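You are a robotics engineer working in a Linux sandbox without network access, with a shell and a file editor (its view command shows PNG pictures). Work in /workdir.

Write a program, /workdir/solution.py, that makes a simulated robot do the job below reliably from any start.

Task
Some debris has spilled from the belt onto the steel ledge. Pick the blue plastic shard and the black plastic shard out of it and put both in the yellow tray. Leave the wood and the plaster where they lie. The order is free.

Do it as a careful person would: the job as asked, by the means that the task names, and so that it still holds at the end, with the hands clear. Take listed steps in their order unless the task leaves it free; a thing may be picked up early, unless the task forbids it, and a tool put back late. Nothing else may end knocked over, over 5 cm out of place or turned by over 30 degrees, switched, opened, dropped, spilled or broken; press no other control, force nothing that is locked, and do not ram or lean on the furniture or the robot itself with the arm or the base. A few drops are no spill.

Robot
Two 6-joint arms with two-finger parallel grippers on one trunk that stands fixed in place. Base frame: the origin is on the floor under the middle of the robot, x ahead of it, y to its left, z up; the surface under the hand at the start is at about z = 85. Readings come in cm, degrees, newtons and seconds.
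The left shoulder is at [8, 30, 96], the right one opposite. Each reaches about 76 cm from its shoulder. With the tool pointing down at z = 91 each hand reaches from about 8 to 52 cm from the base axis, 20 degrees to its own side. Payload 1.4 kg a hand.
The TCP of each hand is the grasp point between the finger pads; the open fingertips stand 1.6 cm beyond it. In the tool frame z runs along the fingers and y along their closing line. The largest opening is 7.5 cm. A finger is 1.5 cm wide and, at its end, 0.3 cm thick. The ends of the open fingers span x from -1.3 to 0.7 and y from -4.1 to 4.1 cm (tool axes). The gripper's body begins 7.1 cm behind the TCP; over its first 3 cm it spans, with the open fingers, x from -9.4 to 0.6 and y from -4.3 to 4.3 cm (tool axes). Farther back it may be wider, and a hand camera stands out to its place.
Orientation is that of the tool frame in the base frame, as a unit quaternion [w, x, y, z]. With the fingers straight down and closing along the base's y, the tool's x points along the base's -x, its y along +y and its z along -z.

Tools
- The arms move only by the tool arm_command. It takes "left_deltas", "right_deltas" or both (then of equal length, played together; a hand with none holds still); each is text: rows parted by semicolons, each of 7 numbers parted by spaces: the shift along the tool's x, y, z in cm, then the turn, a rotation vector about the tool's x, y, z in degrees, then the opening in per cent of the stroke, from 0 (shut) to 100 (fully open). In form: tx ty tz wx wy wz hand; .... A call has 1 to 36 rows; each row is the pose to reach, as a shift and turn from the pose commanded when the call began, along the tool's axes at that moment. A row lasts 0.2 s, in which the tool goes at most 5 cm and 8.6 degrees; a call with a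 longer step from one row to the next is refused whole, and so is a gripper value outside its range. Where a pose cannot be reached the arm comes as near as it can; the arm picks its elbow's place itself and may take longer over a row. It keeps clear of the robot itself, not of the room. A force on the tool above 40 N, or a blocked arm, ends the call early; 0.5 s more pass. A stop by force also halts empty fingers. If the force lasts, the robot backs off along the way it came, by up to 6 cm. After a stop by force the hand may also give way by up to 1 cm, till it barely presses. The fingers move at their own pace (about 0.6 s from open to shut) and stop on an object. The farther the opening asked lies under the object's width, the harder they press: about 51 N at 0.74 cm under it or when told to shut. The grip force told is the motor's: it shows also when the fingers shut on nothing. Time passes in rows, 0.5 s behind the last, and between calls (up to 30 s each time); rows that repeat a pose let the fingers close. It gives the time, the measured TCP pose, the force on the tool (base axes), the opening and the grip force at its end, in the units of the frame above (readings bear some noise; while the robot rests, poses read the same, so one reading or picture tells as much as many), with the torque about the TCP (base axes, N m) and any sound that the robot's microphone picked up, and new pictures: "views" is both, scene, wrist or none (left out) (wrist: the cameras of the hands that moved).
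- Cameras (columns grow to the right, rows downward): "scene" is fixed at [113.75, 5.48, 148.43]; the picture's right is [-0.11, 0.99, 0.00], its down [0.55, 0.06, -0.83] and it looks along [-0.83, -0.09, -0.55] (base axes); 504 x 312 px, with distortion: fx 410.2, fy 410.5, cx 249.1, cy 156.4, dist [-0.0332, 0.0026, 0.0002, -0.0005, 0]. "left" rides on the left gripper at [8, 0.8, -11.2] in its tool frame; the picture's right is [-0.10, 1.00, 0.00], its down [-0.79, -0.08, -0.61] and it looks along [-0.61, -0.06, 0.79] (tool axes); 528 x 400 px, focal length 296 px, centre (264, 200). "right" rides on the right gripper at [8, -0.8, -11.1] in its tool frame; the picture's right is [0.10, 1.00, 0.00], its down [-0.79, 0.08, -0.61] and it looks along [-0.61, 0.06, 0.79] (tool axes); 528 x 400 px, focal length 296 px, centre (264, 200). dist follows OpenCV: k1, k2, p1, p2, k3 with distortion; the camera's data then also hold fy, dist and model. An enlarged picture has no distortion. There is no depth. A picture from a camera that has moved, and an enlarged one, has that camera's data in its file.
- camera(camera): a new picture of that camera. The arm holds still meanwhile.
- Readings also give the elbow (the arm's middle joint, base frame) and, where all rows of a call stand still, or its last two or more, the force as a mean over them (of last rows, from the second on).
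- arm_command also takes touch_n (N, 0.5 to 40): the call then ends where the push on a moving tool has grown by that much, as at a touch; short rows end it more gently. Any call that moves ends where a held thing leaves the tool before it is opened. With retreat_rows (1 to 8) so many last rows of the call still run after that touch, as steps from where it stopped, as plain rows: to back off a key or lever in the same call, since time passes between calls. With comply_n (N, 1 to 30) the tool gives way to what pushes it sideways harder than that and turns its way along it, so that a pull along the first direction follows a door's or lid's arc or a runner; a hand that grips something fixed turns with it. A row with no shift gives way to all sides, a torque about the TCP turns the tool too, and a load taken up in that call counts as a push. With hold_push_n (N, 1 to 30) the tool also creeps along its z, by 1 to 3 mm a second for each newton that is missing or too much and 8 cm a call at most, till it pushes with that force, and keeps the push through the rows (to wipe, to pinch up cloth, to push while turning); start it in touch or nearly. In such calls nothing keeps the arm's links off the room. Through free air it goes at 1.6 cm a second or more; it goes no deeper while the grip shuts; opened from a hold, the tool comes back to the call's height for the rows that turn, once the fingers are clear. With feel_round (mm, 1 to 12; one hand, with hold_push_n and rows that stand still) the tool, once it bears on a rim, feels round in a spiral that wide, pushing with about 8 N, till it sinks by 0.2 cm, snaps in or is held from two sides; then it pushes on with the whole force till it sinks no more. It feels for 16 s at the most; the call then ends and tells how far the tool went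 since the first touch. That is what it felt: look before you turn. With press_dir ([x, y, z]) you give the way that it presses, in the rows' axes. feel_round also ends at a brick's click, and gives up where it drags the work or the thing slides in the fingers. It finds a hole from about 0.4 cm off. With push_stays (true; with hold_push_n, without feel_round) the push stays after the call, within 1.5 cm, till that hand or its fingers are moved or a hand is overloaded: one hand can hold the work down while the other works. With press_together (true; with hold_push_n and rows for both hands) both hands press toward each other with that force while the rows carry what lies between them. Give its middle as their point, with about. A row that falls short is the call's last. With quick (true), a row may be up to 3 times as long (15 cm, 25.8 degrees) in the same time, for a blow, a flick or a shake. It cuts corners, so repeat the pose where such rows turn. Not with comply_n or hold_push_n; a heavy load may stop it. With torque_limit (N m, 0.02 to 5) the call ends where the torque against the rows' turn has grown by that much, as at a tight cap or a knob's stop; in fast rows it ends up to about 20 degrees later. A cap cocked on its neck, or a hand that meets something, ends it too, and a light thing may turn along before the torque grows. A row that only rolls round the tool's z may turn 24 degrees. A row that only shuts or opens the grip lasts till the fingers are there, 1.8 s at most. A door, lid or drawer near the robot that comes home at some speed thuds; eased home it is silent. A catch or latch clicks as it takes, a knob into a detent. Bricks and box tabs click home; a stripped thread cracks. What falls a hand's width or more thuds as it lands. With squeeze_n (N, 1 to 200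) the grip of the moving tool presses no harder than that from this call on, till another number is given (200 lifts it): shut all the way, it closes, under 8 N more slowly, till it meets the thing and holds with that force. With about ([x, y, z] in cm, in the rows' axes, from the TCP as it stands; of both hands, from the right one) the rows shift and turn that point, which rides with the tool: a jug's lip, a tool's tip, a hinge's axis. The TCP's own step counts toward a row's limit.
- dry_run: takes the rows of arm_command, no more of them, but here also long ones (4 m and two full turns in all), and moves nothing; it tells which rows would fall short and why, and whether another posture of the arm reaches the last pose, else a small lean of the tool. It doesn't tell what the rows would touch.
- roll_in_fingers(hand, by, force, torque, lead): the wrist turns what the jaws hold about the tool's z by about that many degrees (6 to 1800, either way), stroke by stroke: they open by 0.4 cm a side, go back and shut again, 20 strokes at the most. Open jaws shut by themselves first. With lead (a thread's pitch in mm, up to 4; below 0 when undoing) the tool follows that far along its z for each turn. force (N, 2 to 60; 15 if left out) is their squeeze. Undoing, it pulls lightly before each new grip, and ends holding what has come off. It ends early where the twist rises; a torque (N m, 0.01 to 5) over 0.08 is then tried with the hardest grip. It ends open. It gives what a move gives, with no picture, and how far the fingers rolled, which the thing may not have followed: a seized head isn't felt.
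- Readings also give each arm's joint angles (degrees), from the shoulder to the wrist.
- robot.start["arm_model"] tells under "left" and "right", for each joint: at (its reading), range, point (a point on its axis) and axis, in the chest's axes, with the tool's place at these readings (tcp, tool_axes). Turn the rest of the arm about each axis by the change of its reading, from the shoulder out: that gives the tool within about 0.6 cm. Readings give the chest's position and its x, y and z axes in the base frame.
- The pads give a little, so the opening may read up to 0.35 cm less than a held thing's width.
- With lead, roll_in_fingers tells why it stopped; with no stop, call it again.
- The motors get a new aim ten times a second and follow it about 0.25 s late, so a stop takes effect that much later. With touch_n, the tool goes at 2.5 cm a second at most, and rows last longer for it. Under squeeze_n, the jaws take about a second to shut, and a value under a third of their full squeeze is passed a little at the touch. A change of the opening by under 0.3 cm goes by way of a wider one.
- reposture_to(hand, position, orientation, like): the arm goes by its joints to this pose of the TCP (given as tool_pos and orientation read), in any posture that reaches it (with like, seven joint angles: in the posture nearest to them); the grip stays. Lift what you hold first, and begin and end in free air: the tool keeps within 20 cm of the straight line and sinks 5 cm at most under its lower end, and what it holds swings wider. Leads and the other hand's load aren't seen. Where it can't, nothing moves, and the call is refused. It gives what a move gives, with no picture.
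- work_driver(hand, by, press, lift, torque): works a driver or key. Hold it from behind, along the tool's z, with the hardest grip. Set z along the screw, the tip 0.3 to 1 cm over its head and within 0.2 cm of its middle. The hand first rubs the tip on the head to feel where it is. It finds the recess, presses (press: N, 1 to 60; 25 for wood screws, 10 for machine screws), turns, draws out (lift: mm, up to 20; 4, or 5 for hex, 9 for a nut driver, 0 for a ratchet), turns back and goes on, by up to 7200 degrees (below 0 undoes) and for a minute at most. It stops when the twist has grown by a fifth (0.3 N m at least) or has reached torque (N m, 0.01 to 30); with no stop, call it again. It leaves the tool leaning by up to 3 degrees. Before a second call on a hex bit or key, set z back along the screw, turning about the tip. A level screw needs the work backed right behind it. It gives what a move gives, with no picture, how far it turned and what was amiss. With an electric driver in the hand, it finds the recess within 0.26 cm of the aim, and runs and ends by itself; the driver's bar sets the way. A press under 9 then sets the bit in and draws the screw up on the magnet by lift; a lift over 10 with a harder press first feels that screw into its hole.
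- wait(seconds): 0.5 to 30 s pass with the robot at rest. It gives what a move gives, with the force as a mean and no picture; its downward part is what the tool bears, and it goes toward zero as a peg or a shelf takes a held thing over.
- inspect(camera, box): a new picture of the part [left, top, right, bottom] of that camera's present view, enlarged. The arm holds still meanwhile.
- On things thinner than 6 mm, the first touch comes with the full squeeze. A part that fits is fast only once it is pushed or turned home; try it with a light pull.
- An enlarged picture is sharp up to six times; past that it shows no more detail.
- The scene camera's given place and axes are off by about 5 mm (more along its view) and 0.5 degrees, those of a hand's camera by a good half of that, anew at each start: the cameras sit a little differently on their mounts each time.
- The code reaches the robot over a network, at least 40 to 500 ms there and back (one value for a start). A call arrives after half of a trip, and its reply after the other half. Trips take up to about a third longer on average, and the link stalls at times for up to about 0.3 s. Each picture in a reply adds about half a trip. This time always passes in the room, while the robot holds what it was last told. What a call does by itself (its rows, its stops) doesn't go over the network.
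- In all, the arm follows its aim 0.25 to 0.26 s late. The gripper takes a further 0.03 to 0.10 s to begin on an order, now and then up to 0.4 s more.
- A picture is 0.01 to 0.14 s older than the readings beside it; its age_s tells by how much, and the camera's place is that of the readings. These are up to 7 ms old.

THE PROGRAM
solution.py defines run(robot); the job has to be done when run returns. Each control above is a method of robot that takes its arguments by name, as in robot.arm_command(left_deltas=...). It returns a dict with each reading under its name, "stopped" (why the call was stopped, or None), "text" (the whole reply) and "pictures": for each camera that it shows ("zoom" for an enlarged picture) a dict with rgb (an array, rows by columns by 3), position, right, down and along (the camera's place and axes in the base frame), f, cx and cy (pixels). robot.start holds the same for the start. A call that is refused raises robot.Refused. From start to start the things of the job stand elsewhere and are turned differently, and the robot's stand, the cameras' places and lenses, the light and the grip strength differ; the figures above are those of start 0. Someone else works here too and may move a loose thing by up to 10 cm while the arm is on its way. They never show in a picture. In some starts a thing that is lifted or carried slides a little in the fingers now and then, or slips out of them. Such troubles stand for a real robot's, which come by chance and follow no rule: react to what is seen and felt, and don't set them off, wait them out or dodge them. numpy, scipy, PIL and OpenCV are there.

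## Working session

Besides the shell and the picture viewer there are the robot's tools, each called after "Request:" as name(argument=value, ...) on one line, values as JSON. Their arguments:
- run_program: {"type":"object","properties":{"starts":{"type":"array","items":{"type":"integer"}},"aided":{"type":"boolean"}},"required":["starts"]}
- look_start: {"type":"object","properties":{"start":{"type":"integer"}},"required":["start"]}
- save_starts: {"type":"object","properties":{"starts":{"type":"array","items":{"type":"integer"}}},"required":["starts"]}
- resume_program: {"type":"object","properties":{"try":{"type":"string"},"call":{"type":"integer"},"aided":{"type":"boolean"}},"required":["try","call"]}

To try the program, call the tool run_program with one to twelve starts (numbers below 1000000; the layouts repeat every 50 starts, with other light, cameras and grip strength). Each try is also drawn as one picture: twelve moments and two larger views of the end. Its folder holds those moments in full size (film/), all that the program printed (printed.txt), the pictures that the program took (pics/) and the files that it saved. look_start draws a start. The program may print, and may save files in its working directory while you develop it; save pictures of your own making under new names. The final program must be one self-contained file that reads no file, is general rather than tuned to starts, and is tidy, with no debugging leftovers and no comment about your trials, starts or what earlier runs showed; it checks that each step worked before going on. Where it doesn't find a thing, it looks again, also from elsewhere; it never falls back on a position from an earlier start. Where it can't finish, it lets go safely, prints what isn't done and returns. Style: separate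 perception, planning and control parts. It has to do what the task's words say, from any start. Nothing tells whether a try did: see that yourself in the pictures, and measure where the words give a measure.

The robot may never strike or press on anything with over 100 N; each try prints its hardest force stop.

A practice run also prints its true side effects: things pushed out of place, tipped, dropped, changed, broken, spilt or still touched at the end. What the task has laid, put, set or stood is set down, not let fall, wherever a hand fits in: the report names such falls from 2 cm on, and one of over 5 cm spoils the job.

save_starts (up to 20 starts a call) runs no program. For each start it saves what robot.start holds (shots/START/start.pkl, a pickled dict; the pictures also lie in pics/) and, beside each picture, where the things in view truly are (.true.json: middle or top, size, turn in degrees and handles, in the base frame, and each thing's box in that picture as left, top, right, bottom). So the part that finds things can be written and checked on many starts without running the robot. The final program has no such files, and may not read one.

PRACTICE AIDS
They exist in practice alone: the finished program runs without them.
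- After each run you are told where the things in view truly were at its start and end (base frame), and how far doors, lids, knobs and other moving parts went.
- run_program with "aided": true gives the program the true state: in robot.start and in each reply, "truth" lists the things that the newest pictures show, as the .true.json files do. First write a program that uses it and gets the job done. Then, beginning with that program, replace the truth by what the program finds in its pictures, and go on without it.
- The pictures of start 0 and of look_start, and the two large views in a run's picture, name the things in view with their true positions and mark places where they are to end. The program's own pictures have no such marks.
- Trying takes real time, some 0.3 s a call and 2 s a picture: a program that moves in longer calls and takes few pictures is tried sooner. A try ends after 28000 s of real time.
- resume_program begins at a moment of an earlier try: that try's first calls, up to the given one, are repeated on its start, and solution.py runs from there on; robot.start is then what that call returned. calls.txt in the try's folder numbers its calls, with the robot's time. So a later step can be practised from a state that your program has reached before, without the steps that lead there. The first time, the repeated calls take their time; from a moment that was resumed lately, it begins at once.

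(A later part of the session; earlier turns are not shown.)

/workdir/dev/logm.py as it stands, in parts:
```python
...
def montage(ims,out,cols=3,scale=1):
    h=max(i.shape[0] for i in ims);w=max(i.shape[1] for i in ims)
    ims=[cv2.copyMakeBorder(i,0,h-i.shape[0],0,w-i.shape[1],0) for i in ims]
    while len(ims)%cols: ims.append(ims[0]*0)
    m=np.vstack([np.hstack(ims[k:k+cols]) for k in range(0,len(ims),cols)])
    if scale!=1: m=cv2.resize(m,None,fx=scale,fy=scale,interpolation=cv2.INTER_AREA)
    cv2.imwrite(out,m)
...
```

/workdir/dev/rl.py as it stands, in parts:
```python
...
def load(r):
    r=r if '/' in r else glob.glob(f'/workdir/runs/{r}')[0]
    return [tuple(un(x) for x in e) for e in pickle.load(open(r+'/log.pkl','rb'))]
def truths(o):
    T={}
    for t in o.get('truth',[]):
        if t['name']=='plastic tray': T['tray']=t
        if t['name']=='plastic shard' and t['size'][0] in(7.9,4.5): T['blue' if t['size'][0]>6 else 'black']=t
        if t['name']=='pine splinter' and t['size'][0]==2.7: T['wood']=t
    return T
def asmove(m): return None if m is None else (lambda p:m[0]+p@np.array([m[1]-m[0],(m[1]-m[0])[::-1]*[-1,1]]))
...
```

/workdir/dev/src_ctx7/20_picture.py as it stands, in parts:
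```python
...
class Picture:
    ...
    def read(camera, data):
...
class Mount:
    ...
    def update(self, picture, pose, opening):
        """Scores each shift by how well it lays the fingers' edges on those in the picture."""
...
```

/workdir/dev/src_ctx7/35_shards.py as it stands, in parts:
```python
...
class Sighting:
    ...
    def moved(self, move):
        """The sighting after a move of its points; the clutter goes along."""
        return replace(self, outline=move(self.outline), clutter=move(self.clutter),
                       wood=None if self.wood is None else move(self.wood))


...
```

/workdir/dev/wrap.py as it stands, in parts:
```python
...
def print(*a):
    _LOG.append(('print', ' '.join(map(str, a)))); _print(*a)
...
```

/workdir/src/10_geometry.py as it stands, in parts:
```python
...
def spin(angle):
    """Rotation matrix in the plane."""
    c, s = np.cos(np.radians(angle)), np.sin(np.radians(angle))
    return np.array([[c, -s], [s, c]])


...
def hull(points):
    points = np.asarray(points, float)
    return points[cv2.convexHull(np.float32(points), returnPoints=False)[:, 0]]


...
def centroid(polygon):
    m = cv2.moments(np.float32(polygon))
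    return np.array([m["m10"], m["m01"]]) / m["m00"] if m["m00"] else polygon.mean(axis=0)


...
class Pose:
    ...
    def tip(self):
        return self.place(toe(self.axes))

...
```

View /workdir/runs/030_start39/film.png

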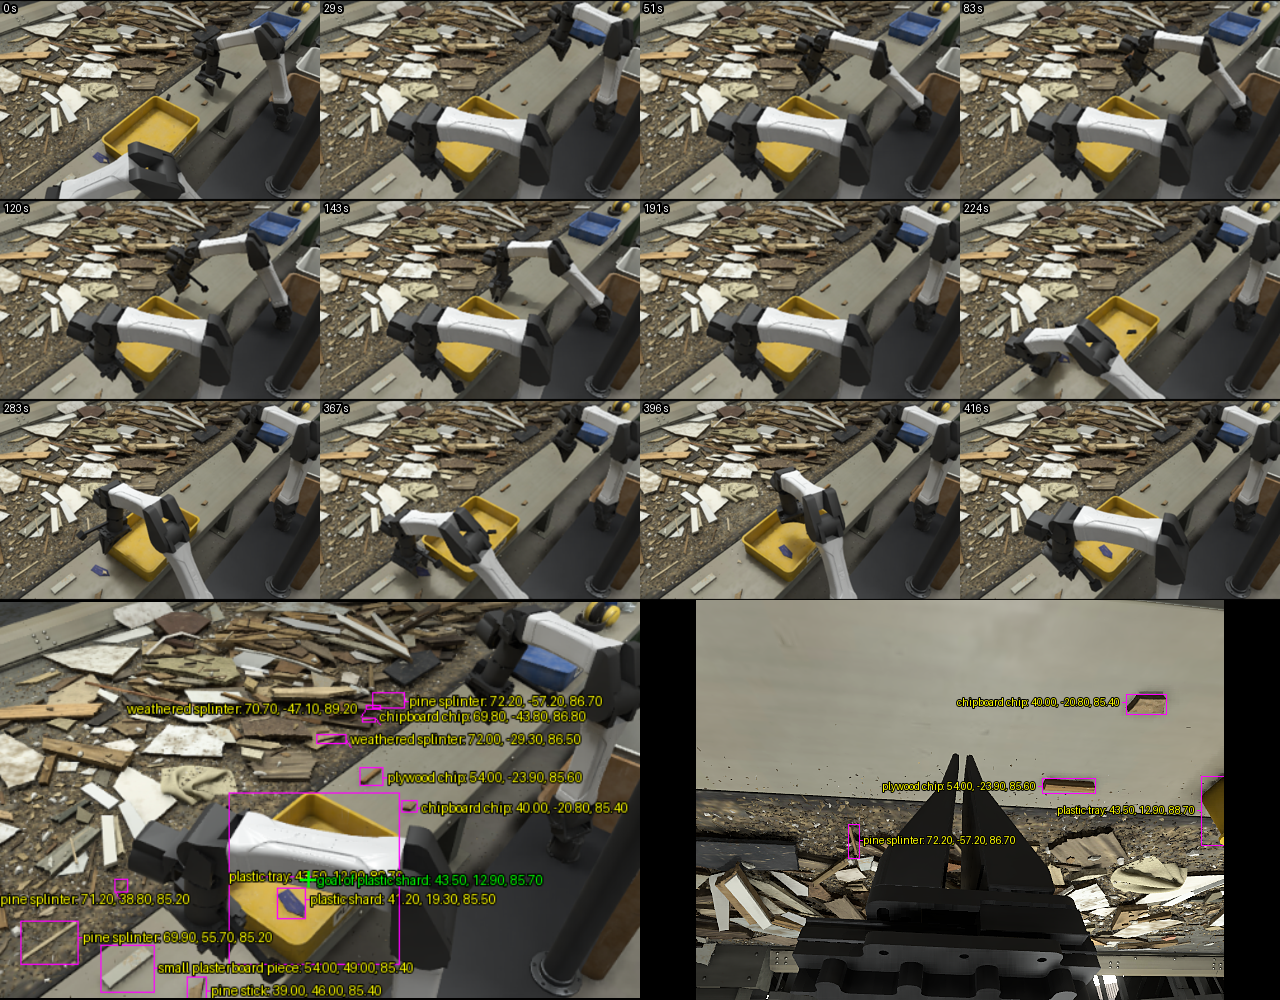

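```bash
cd /workdir && python3 dev/sum.py 031; python3 dev/rl.py 031_start35 58 100 | cut -c1-220
```

```text
031_start35 SS [16: black shard: it is not to be seen]SS [30: black shard: it is not to be seen]SS [44: black shard: it is not to be seen]SS [58: black shard: it is not to be seen] |62 l wood y50p8c11...w0.0 [72: blue shard: the fingers hold nothing] |76 l blue y24p16c7...w3.3w3.3w3.3w3.3SS [118: black shard: it is not to be seen] [118: ^^^^^^^^
  File "solution.py", line 1666, in attempt
    self.free_hands()
    ~~~~~~~~~~~~~~~^^
  File "solution.py", line 1956, in _fh
    if s.bad > 5: raise RuntimeError('dev: too many setbacks')
                  ^^^^^^^^^^^^^^^^^^^^^^^^^^^^^^^^^^^^^^^^^^^^
RuntimeError: dev: too many setbacks
] calls 118 cpu 106 wood 19.3cm -144deg tray 0.1cm 0deg
031_start36 SS |19 r slide y-0p24c7... |36 r black y-114p-10c4...w1.6w1.6w1.6w1.6 |69 l slide y-0p24c11.... |92 l slide y-0p24c9... |107 l slide y-0p24c15... |123 l wood y-60p16c20...w1.4 |144 l blue y-102p-4c6...w3.1w3.1w3.1w3.1 W0.2/24 |180 l wood y115p-16c6...w1.4 W0.4/-6 calls 200 cpu 141 wood 0.7cm -4deg tray 0.0cm 0deg
58 182s play<rest<look_from r tip [ 45.43 -29.96 100.42] lag [-0.36  0.04  0.08] [-0.5  0.4 -0.3] w 0.5 F -2.7    blue[55.5, 22.1, 85.1]-140 tray[46.9, -6.0, 88.7]-92 black[64.8, -26.9, 85.4]98 wood[53.7, 21.1, 85.5]-147
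   leads [] 0
   leads [array([56.1, 22.3])] 8
   ('print', 'black shard: it is not to be seen')
59 195s play<follow<go r tip [ 33.22 -42.02 101.23] lag [ 0.41 -0.02 -0.05] [-0.4  0.1 -0.2] w 0.5 F 1.9   
60 200s play<follow<go l tip [54.33 22.52 93.5 ] lag [-0.06  0.18  0.31] [-0.2  0.1  0. ] w 0.56 F -1.2   
61 201s play<rest<look_from l tip [54.33 22.52 93.51] lag [-0.06  0.18  0.32] [-0.2  0.1  0. ] w 0.56 F -1.6   
   study blue (array([56.21, 22.25]), array([7.7, 3.3]), 0.5, True)
   GRASP [53.88 20.82 85.3 ] y50p8 op 2.7  cost 11.2 state [47.  -6.1 88.1  0.9  0.1 -5.1  0.4 -0.   0.3 -3.7 -0.1  3.   0.1  0.1  0.3]
63 211s play<follow<go l tip [54.03 20.9  89.11] lag [0.15 0.07 0.31] [-0.1 -0.7 -0. ] w 2.66 F 0.9   
64 212s play<rest<track l tip [54.02 20.9  89.08] lag [0.14 0.08 0.28] [-0.  -0.6  0. ] w 2.66 F 0.3   
   refind (array([ 0.1 , -0.04]), -0.2)
65 215s play<glide<hop l tip [53.79 20.89 86.98] lag [-0.05  0.17 -0.32] [-0.3  0.6  0.1] w 2.66 F 0.5   
66 216s play<rest<track l tip [53.79 20.89 86.98] lag [-0.05  0.17 -0.32] [-0.3  0.6  0.1] w 2.66 F 1.3   
   refind (array([0.03, 0.05]), -0.0)
67 219s play<glide<hop l tip [53.93 20.76 86.74] lag [-0.13  0.09 -0.56] [-0.1  1.2 -0.3] w 2.66 F 0.5   
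68 220s play<glide<shift l tip [53.9  20.77 85.67] lag [-0.15  0.1  -0.6 ] [ 0.   1.2 -0.3] w 2.66 F -1.1   
69 221s play<glide<shift l tip [54.01 20.74 85.48] lag [-0.04  0.06 -0.44] [-0.1  1.  -0.3] w 2.66 F 1.8    blue[55.5, 22.1, 85.2]-140
70 222s play<glide<shift l tip [54.02 20.74 85.45] lag [-0.03  0.07 -0.12] [-0.2  0.9 -0.3] w 2.66 F 2.9   
71 223s play<rest<track l tip [54.02 20.74 85.46] lag [-0.03  0.07 -0.11] [-0.2  0.9 -0.3] w 2.66 F 3.1   
   refind (array([-0.04, -0.06]), 0.2)
72 234s play<set_fingers<grip l tip [54.05 20.75 85.46] lag [-0.    0.08 -0.1 ] [-0.   0.3 -0. ] w 0.0 F -1.0    blue[55.5, 22.1, 85.1]-141 wood[64.7, 37.0, 85.2]69
   ('print', 'blue shard: the fingers hold nothing')
73 235s play<glide<shift l tip [54.05 20.67 89.77] lag [ 0.01 -0.    0.31] [-0.  -0.4 -0.1] w 0.0 F -0.9   
74 239s play<follow<go l tip [54.36 22.47 92.52] lag [-0.09  0.22 -0.67] [0.2 1.  0.5] w 0.59 F -1.5   
75 240s play<rest<look_from l tip [54.35 22.43 92.54] lag [-0.1   0.18 -0.65] [0.2 1.  0.5] w 0.59 F 0.5   
   study blue (array([56.33, 22.31]), array([7.7, 3.3]), 0.7, False)
   GRASP [56.04 22.22 85.  ] y24p16 op 5.2  cost 7.2 state [47.  -6.1 88.1  1.  -0.1 -5.2  0.4  0.   0.2 -3.7 -0.1  3.   0.1  0.1  0.3]
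77 253s play<follow<go l tip [56.02 21.95 88.9 ] lag [-0.01 -0.27  0.4 ] [-0.2 -0.2 -0.7] w 5.23 F -1.1   
78 254s play<rest<track l tip [56.02 21.96 88.9 ] lag [-0.01 -0.26  0.4 ] [-0.2 -0.2 -0.7] w 5.23 F -2.3   
   refind (array([0.29, 0.14]), 0.7)
79 257s play<glide<hop l tip [56.3  22.82 87.21] lag [-0.05  0.2   0.21] [ 0.2  0.2 -0.1] w 5.23 F 1.1   
80 258s play<rest<track l tip [56.3  22.81 87.21] lag [-0.05  0.19  0.21] [ 0.2  0.2 -0.1] w 5.23 F 1.9   
   refind (array([-0.01, -0.31]), -0.1)
81 261s play<glide<hop l tip [56.24 21.96 86.75] lag [-0.13  0.1  -0.25] [ 0.1  0.5 -0.1] w 5.23 F 1.4   
82 262s play<glide<shift l tip [56.27 21.93 85.39] lag [-0.1   0.08 -0.26] [ 0.2  0.4 -0.1] w 5.23 F 1.6   
83 263s play<glide<shift l tip [56.35 21.96 85.32] lag [-0.03  0.1   0.02] [ 0.1  0.3 -0.1] w 5.23 F 3.3   
84 264s play<glide<shift l tip [56.36 21.96 85.3 ] lag [-0.01  0.1   0.35] [ 0.2  0.2 -0.1] w 5.23 F 4.1   
85 265s play<rest<track l tip [56.35 21.96 85.31] lag [-0.02  0.1   0.36] [ 0.2  0.2 -0.1] w 5.23 F 3.9   
   refind (array([-0.29, -0.08]), 0.0)
86 266s play<glide<shift l tip [56.35 21.95 85.27] lag [-0.02  0.1   1.02] [ 0.3 -0.1 -0.1] w 5.26 F 4.6   
87 269s play<set_fingers<grip l tip [56.3  22.1  85.24] lag [-0.07  0.25  0.99] [ 0.6 -0.3 -0. ] w 3.3 F 2.8    blue[55.6, 22.3, 85.2]-150
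88 271s play<set_fingers<grip l tip [56.3  22.1  85.24] lag [-0.07  0.25  0.99] [ 0.6 -0.3 -0. ] w 3.3 F 1.3   
89 272s play<set_fingers<grip l tip [56.3  22.09 85.25] lag [-0.07  0.24  1.  ] [ 0.6 -0.3 -0. ] w 3.3 F 2.9   
90 273s play<set_fingers<grip l tip [56.31 22.1  85.25] lag [-0.06  0.25  1.  ] [ 0.7 -0.4 -0. ] w 3.3 F 4.3   
91 275s play<glide<shift l tip [56.43 22.04 89.62] lag [0.06 0.18 0.37] [ 0.3 -0.5 -0.1] w 3.3 F -2.6    blue[55.7, 22.2, 89.5]-150
92 280s play<follow<go l tip [42.94  2.86 95.55] lag [ 0.07 -0.03 -0.55] [0.3 0.6 0.6] w 3.3 F 2.2    blue[42.5, 3.2, 95.3]-179 tilt1
93 281s play<rest<put_in_tray l tip [42.94  2.86 95.54] lag [ 0.07 -0.02 -0.56] [0.4 0.6 0.6] w 3.3 F 2.1   
94 284s play<follow<go l tip [42.93  2.93 88.43] lag [ 0.06  0.04 -0.37] [0.5 0.6 0.6] w 3.3 F 1.3    blue[42.7, 3.0, 88.4]-180 tilt1
95 286s play<glide<shift l tip [42.96  2.91 86.12] lag [0.09 0.02 0.06] [0.1 0.  0.5] w 3.3 F 0.4    blue[42.8, 3.0, 86.1]-180 tilt1
96 287s play<glide<shift l tip [43.    2.83 86.02] lag [ 0.13 -0.06  0.31] [-0.1 -0.1  0.5] w 3.3 F 0.3    blue[42.8, 3.0, 86.0]-180
97 288s play<glide<shift l tip [43.05  2.79 85.79] lag [ 0.18 -0.1   0.42] [-0.1 -0.3  0.5] w 3.3 F 1.5    blue[42.9, 2.9, 85.8]-180
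98 289s play<glide<shift l tip [43.1   2.8  85.55] lag [ 0.23 -0.09  0.53] [-0.2 -0.5  0.5] w 3.3 F 2.1    blue[42.9, 2.9, 85.6]-180
99 290s play<glide<shift l tip [43.08  2.78 85.53] lag [ 0.21 -0.11  0.86] [-0.2 -0.5  0.5] w 3.3 F 3.9   
100 291s play<glide<shift l tip [43.11  2.8  85.51] lag [ 0.24 -0.09  1.19] [-0.2 -0.5  0.5] w 3.3 F 5.3   
```

View /workdir/dev/m1.png

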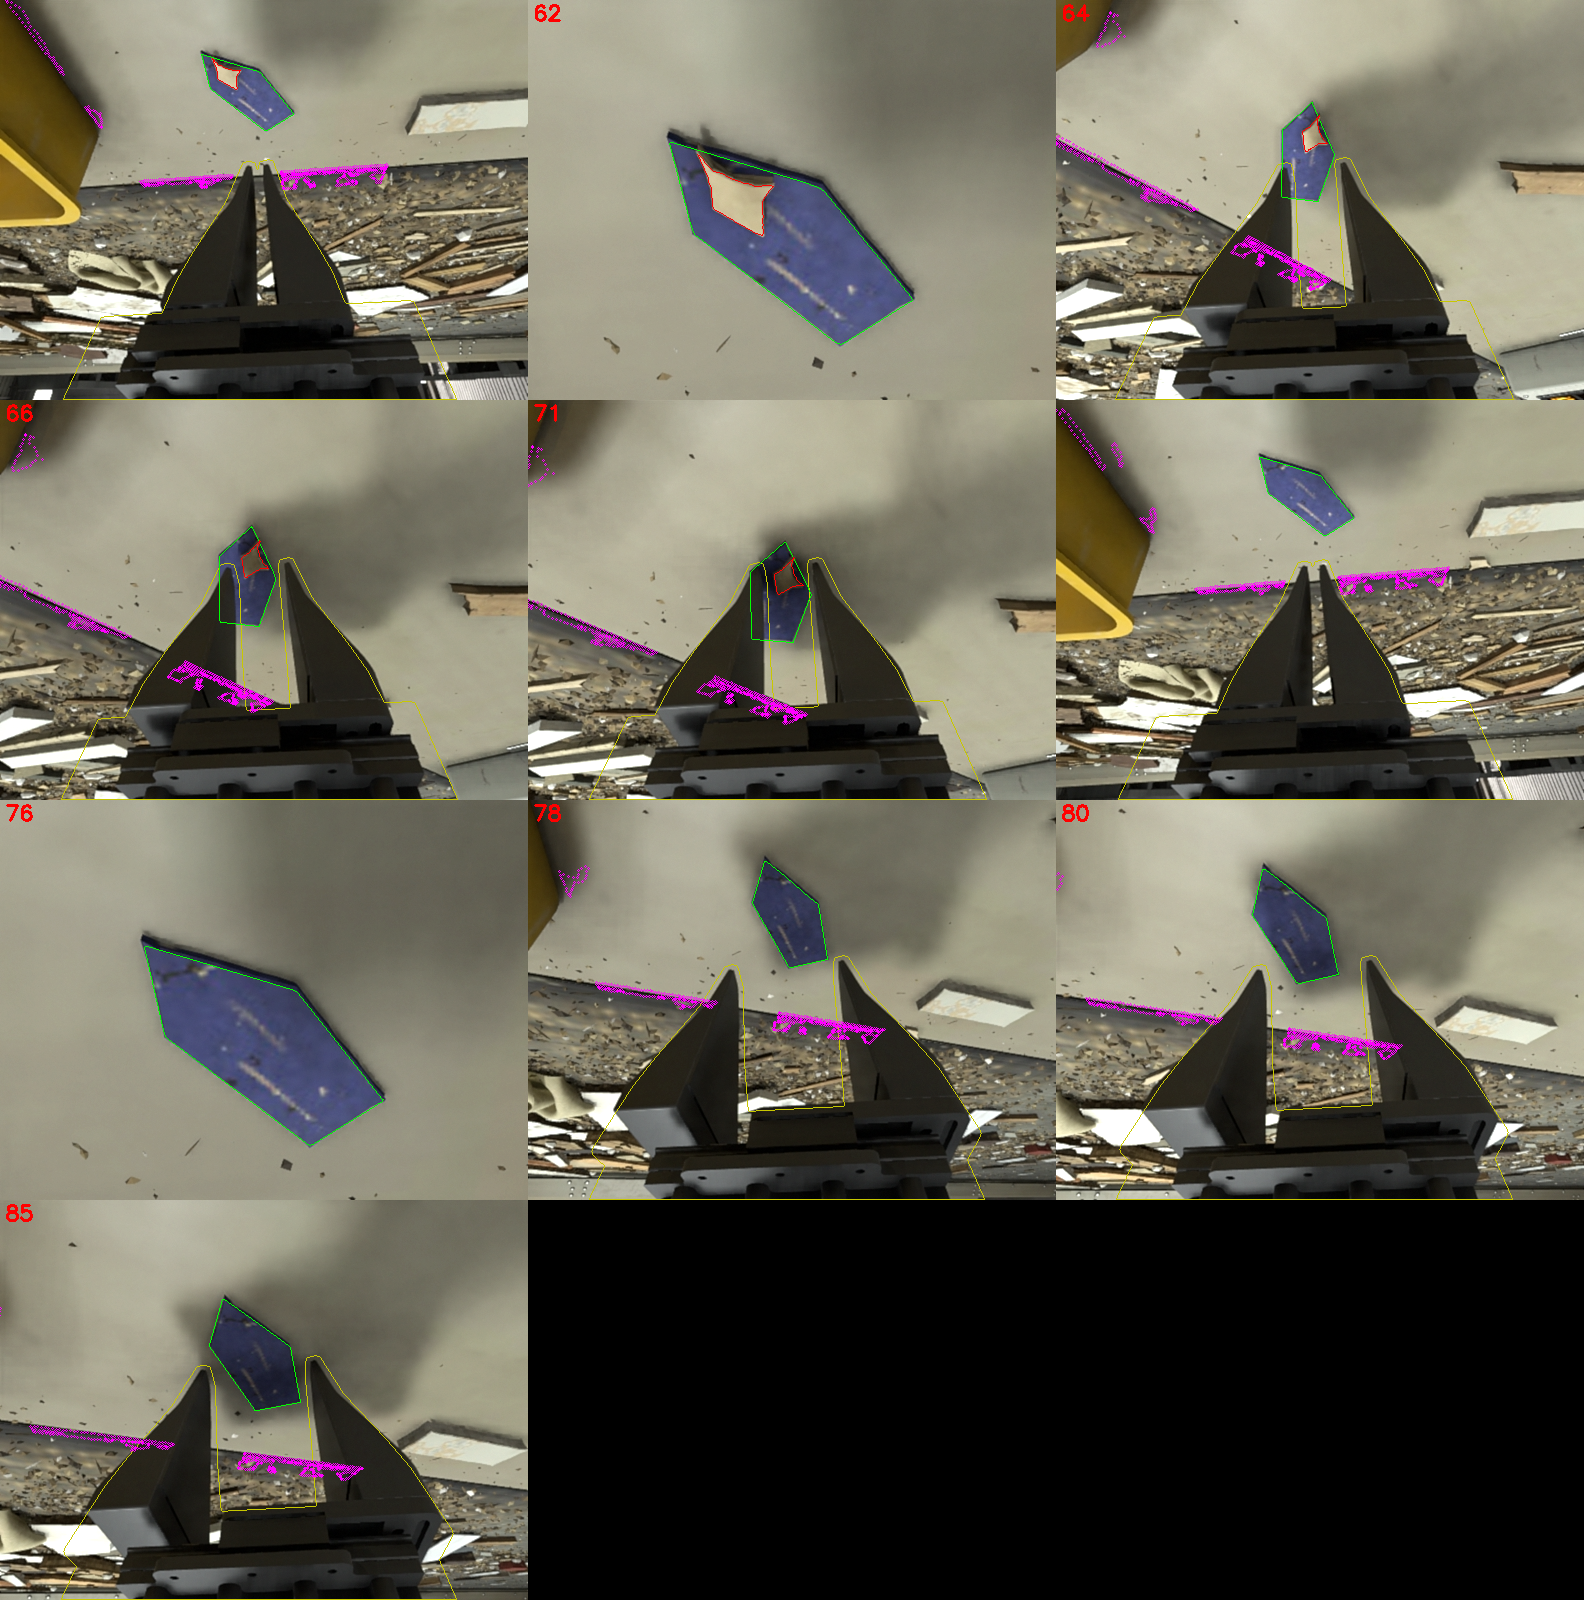

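```bash
cd /workdir && cat > dev/t36.py <<'E'
# all wood grips: geometry and outcome
__name__='y'; exec(open('/workdir/dev/rl.py').read())
import os
out=[]
for r in sorted(glob.glob('/workdir/runs/0[1-9]*')):
    name=r.split('/')[-1]
    if not os.path.exists(r+'/log.pkl') or name<sys.argv[1]: continue
    try: L=load(r)
    except Exception as x: print(name,x); continue
    T={}; sh=None; pend=None; prev=None
    for e in L:
        if e[0]=='>home_in': h,sh,g=e[1][:3]
        if e[0]=='refind' and e[2] is not None: pic=e[1][0]; sh=e[1][1].moved(asmove(e[2]))
        if e[0]=='>grip' and sh is not None and sh.wood is not None: pend=(e[1][0],dict(T),prev)
        if e[0]=='call' and 'left_width' in e[3]:
            T.update(truths(e[3])); prev=e[3]
            if pend and 'wood' in pend[1]:
                P,T0,o0=pend; w0,w1=T0['wood'],T['wood']; pend=None
                yaw=np.degrees(np.arctan2(-P.axes[0,1],P.axes[1,1])); pitch=np.degrees(np.arcsin(-P.axes[2,0])); roll=np.degrees(np.arcsin(P.axes[2,1]))
                loc=(sh.wood-P.tip[:2])@spin(yaw); d=(np.array(w1['centre'][:2])-w0['centre'][:2])@spin(yaw)
                rel=(yaw-w0['yaw']+180)%360-180
                print(f"{name:13} {e[4]:3} {sh.kind.colour:4} rel{rel:5.0f} p{pitch:4.0f} r{roll:4.1f} cen{centroid(hull(loc)).round(2)} F{o0[h+'_force'][2]:5.1f} w{e[3][h+'_width']:.2f} gf{e[3][h+'_gripper_force']} d{d.round(1)} a{(w1['yaw']-w0['yaw']+180)%360-180:.0f} {w1.get('tilt','')}",e[2].get('squeeze_n'))
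                out.append((name,e[4],rel,pitch,roll,loc,(sh.outline-P.tip[:2])@spin(yaw),d,(w1['yaw']-w0['yaw']+180)%360-180,e[3][h+'_width']))
pickle.dump(out,open('/workdir/dev/woodgrips.pkl','wb'))
E
python3 dev/t36.py 016 2>&1 | cut -c1-150
```

```text
018_start106   60 blue rel -160 p   0 r 0.0 cen[-0.09  0.15] F  5.6 w1.40 gf7.7 d[ 0.  -0.2] a-4 0 4
018_start107   57 blue rel   11 p  16 r-0.5 cen[0.29 0.02] F  3.9 w1.38 gf4.3 d[0.1 0.2] a-10 0 4
018_start113   67 blue rel   20 p   8 r 0.1 cen[0.38 0.03] F  1.4 w1.42 gf5.6 d[0.1 0.1] a-1 0 4
018_start51    66 blue rel -155 p   0 r-0.1 cen[ 0.01 -0.  ] F  6.4 w1.41 gf6.2 d[0. 0.] a0 1 4
018_start52    60 blue rel   20 p   9 r-0.1 cen[0.22 0.03] F  3.5 w1.37 gf5.0 d[0.  0.1] a-1 0 4
018_start53    58 blue rel -161 p   1 r 0.1 cen[-0.1   0.06] F  7.6 w1.38 gf6.8 d[-0.2 -0.1] a-6 0 4
018_start54    58 blue rel   18 p   0 r-0.1 cen[0.06 0.02] F  5.1 w1.40 gf5.4 d[-0.1 -0.1] a-5 0 4
018_start59    82 blue rel   19 p   8 r-0.7 cen[0.23 0.26] F  3.2 w1.38 gf7.2 d[-0.1 -0.3] a-2 22 4
018_start61    59 blue rel   21 p   1 r-1.1 cen[0.03 0.24] F  5.2 w1.37 gf6.1 d[-0.1 -0.1] a0 0 4
018_start62    91 blue rel -158 p -10 r-0.2 cen[-0.59  0.03] F  5.1 w1.40 gf4.2 d[-0.1 -0. ] a0 0 4
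018_start64    69 blue rel -157 p   8 r-0.1 cen[ 0.2  -0.11] F  4.4 w1.37 gf6.0 d[-0.   0.1] a-2 0 4
018_start69    59 blue rel -162 p -11 r-0.5 cen[-0.51  0.01] F  6.9 w1.40 gf5.6 d[-0.1 -0.2] a-5 1 4
024_start107   76 blue rel   23 p   4 r-0.4 cen[ 0.35 -0.09] F  2.9 w1.38 gf7.7 d[0.1 0.1] a-2 0 4
024_start50    85 blue rel   22 p  17 r 0.4 cen[0.17 0.07] F  3.3 w1.36 gf5.6 d[0.2 0. ] a-3 0 4
024_start52    77 blue rel   18 p   4 r-0.4 cen[0.2  0.17] F  6.5 w1.40 gf6.5 d[0.1 0.1] a-4 0 4
024_start53    59 blue rel -161 p  -0 r 0.3 cen[-0.26  0.14] F  6.7 w1.40 gf4.2 d[-0.4 -0.3] a0 0 4
024_start55   108 blue rel -160 p   7 r 0.8 cen[ 0.09 -0.16] F  4.9 w1.36 gf6.5 d[0. 0.] a-1 0 4
024_start59    81 blue rel   23 p   0 r-0.1 cen[ 0.25 -0.04] F  3.7 w1.40 gf6.6 d[0.1 0.1] a-4 0 4
024_start60    77 blue rel   23 p  16 r 0.6 cen[0.15 0.08] F  2.8 w1.33 gf6.3 d[0.1 0. ] a1 0 4
024_start63    67 blue rel   20 p   8 r 0.1 cen[0.32 0.1 ] F  2.8 w1.39 gf6.5 d[ 0.1 -0. ] a-5 1 4
024_start65   101 blue rel   20 p   8 r-0.2 cen[ 0.18 -0.01] F  3.3 w1.38 gf5.4 d[0.1 0.1] a-5 1 4
024_start66   133 blue rel   24 p  -4 r-0.8 cen[-0.31 -0.16] F  4.0 w1.35 gf7.2 d[0. 0.] a0 0 4
024_start67    61 blue rel -156 p   0 r-0.0 cen[-0.09  0.09] F  6.5 w1.42 gf5.5 d[ 0.1 -0.1] a-2 0 4
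024_start68   132 blue rel -161 p -16 r 0.2 cen[-0.66 -0.21] F  3.7 w1.38 gf6.4 d[-0.1 -0.1] a-3 1 4
025_start101   87 blue rel -155 p   1 r-0.5 cen[-0.16  0.18] F  6.7 w1.41 gf4.2 d[ 0.1 -0.3] a0 0 4
025_start101  152 no   rel -159 p   0 r-0.3 cen[-0.15  0.26] F  5.1 w1.40 gf7.5 d[ 0.  -0.2] a-3 1 4
025_start101  171 no   rel  -65 p  -0 r-0.3 cen[-0.22  0.09] F  4.1 w1.65 gf4.4 d[ 0.3 -0.2] a-22 1 4
025_start101  188 no   rel   17 p  -0 r-0.2 cen[0.2 0.1] F  5.9 w1.40 gf6.2 d[-0.4 -0.1] a-7 1 4
025_start103   80 blue rel -161 p  -0 r 0.2 cen[-0.21  0.06] F  4.7 w1.37 gf5.1 d[-0.1 -0.2] a-6 1 4
025_start103  155 no   rel -160 p  -0 r 0.1 cen[-0.32 -0.01] F  5.7 w1.44 gf2.8 d[-0.5 -0.5] a0 0 4
025_start104   85 blue rel   18 p  -0 r-0.6 cen[0.06 0.03] F  5.6 w1.40 gf7.0 d[-0.1 -0.1] a-6 0 4
025_start111   85 blue rel   21 p   0 r-1.1 cen[0.22 0.26] F  6.1 w1.42 gf4.4 d[-0.1 -0.1] a-4 0 4
025_start111  164 no   rel   20 p   0 r-0.6 cen[0.12 0.24] F  6.0 w1.39 gf4.9 d[0.  0.2] a-1 0 4
025_start114   67 blue rel -157 p   8 r-0.7 cen[0.23 0.16] F  5.0 w1.37 gf6.7 d[ 0.1 -0.2] a-1 0 4
025_start114  121 no   rel -160 p   8 r-0.5 cen[ 0.42 -0.08] F  4.2 w1.33 gf6.6 d[-0.1  0.1] a-2 1 4
025_start119   87 blue rel -167 p -10 r-0.2 cen[-0.39  0.15] F  4.9 w1.39 gf6.1 d[-0.2 -0.4] a-5 0 4
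025_start119  157 no   rel -162 p -16 r 0.1 cen[-0.32 -0.08] F  4.8 w1.40 gf5.8 d[-0.1 -0.2] a-3 0 4
025_start119  174 no   rel -163 p  -0 r-1.1 cen[-0.13  0.15] F  6.0 w1.41 gf4.5 d[-0.   0.1] a-6 0 4
025_start119  191 no   rel -163 p  -0 r-1.1 cen[-0.11  0.21] F  5.2 w1.43 gf2.6 d[-0.   0.1] a-3 0 4
025_start119  210 no   rel -165 p   0 r-1.1 cen[-0.    0.14] F  6.2 w1.39 gf5.7 d[-0.1  0. ] a-7 1 4
027_start22   108 blue rel   22 p   0 r-0.1 cen[-0.15  0.02] F  5.1 w1.37 gf5.8 d[0. 0.] a-3 0 4
027_start23    80 blue rel -169 p  -4 r-0.2 cen[-0.5  -0.03] F  6.6 w1.37 gf6.6 d[-0.1  0. ] a-9 0 4
027_start25   151 blue rel   18 p  16 r-0.2 cen[0.52 0.05] F  3.5 w1.39 gf8.1 d[0.2 0. ] a-2 0 4
027_start28    97 blue rel -149 p -26 r-1.3 cen[-0.44  0.37] F  3.1 w1.39 gf6.5 d[-0.2 -0.3] a12 3 4
028_start125  189 blue rel   20 p  16 r 0.3 cen[ 0.4  -0.01] F  2.5 w1.38 gf2.6 d[0. 0.] a-1 1 4
028_start22    61 blue rel   21 p   0 r-0.1 cen[-0.05  0.02] F  6.6 w1.36 gf6.3 d[-0.1 -0.1] a-2 0 4
028_start25   169 blue rel   22 p  16 r 0.2 cen[0.54 0.08] F  5.1 w1.39 gf7.4 d[0.1 0.1] a2 1 4
028_start28   203 blue rel -160 p  -4 r-0.6 cen[-0.64  0.13] F  4.5 w1.41 gf7.0 d[ 0.1 -0. ] a-5 0 4
028_start75   276 blue rel   18 p  16 r-0.0 cen[0.49 0.08] F  4.2 w1.35 gf7.4 d[0.3 0. ] a-2 0 4
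028_start78   153 blue rel -157 p  -0 r-0.3 cen[-0.36  0.07] F  4.9 w1.39 gf6.1 d[-0.  -0.3] a0 0 4
029_start128  162 blue rel -157 p  -4 r-0.1 cen[-0.46 -0.01] F  1.4 w1.38 gf6.5 d[ 0.6 -0.1] a0 3 4
029_start28   150 blue rel -157 p  -4 r-0.6 cen[-0.64  0.25] F  2.6 w1.44 gf4.0 d[-0.1  0. ] a-2 2 4
029_start54    82 blue rel   21 p  -0 r-0.7 cen[0.04 0.13] F  4.4 w1.39 gf5.7 d[-0.  -0.1] a-1 0 4
029_start62   102 blue rel -157 p   9 r-0.1 cen[0.12 0.14] F  4.8 w1.37 gf6.8 d[-0.  -0.2] a1 1 4
029_start68   136 blue rel -161 p -16 r-0.1 cen[-0.45 -0.17] F  4.3 w1.39 gf6.1 d[-0.4 -0.4] a-5 0 4
031_start35    72 blue rel -163 p   8 r 0.3 cen[0.29 0.04] F  3.1 w0.00 gf0.1 d[19.2  1.9] a-144 0 4
031_start36   134 blue rel   41 p  16 r 0.2 cen[ 0.51 -0.01] F  2.4 w1.38 gf3.6 d[0.3 0.2] a21 0 4
031_start36   191 no   rel -163 p -16 r-0.2 cen[-0.48 -0.08] F  2.4 w1.39 gf4.1 d[-0.1  0. ] a-3 0 4
```

```bash
cd /workdir && cat dev/logm.py | head -30; ls runs/030_start36/pics/*left.png runs/030_start36/pics/*zoom*.png | xargs -n1 basename | sort | tr '\n' ' '; cat runs/030_start36/printed.txt
```

```text
import pickle,sys,numpy as np,cv2
def montage(ims,out,cols=3,scale=1):
    h=max(i.shape[0] for i in ims);w=max(i.shape[1] for i in ims)
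    ims=[cv2.copyMakeBorder(i,0,h-i.shape[0],0,w-i.shape[1],0) for i in ims]
    while len(ims)%cols: ims.append(ims[0]*0)
    m=np.vstack([np.hstack(ims[k:k+cols]) for k in range(0,len(ims),cols)])
    if scale!=1: m=cv2.resize(m,None,fx=scale,fy=scale,interpolation=cv2.INTER_AREA)
    cv2.imwrite(out,m)
if __name__=='__main__':
    log=pickle.load(open(sys.argv[1],'rb')); tags=sys.argv[2:]
    ims=[]
    for t,o in log:
        if t in tags or not tags:
            for c,p in o.get('pictures',{}).items():
                im=p['rgb'][:,:,::-1].copy(); cv2.putText(im,t,(5,20),0,0.7,(0,0,255),2); ims.append(im)
    montage(ims,'/workdir/dev/m1.png')
000_left.png 007_left.png 009_left.png 011_left.png 023_zoom.png 044_zoom.png 083_zoom.png 087_left.png 088_zoom.png 091_left.png 093_left.png 097_left.png 104_left.png 112_left.png 118_left.png 119_zoom.png 122_left.png 124_left.png 132_left.png 137_left.png 138_zoom.png 141_left.png 143_left.png 152_left.png 157_left.png 158_zoom.png 160_left.png 162_left.png 168_left.png 173_left.png 174_zoom.png 176_left.png 178_left.png 185_left.png 195_left.png 206_zoom.png 210_zoom.png 213_left.png 215_left.png 217_left.png 220_left.png 222_left.png 224_left.png 232_left.png 242_left.png 244_left.png 246_left.png 254_left.png 257_left.png 259_left.png 261_left.png 268_left.png blue shard: the fingers hold nothing
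wood: it is no longer where it was
wood: it is no longer where it was
wood: it is no longer where it was
the black shard lies in the tray
the blue shard lies in the tray
not done: the wood that lay on a shard was not seen back at its place
```

```bash
cd /workdir && cat > dev/mp.py <<'E'
import sys,cv2,glob,numpy as np
sys.path.insert(0,'/workdir/dev'); from logm import montage
ims=[]
for n in sys.argv[2:]:
    for f in sorted(glob.glob(f'/workdir/runs/{sys.argv[1]}/pics/{int(n):03}_*.png')):
        if 'scene' in f: continue
        im=cv2.imread(f); im=np.uint8(np.clip(cv2.resize(im,(528,400))*1.3,0,255)); cv2.putText(im,f.split('/')[-1][:-4],(5,20),0,.7,(0,0,255),2); ims.append(im)
montage(ims,'/workdir/dev/m1.png',3)
E
python3 dev/mp.py 030_start36 88 119 138 152 158 168 174 185 220 232 254 268
```

```text
(no output)
```

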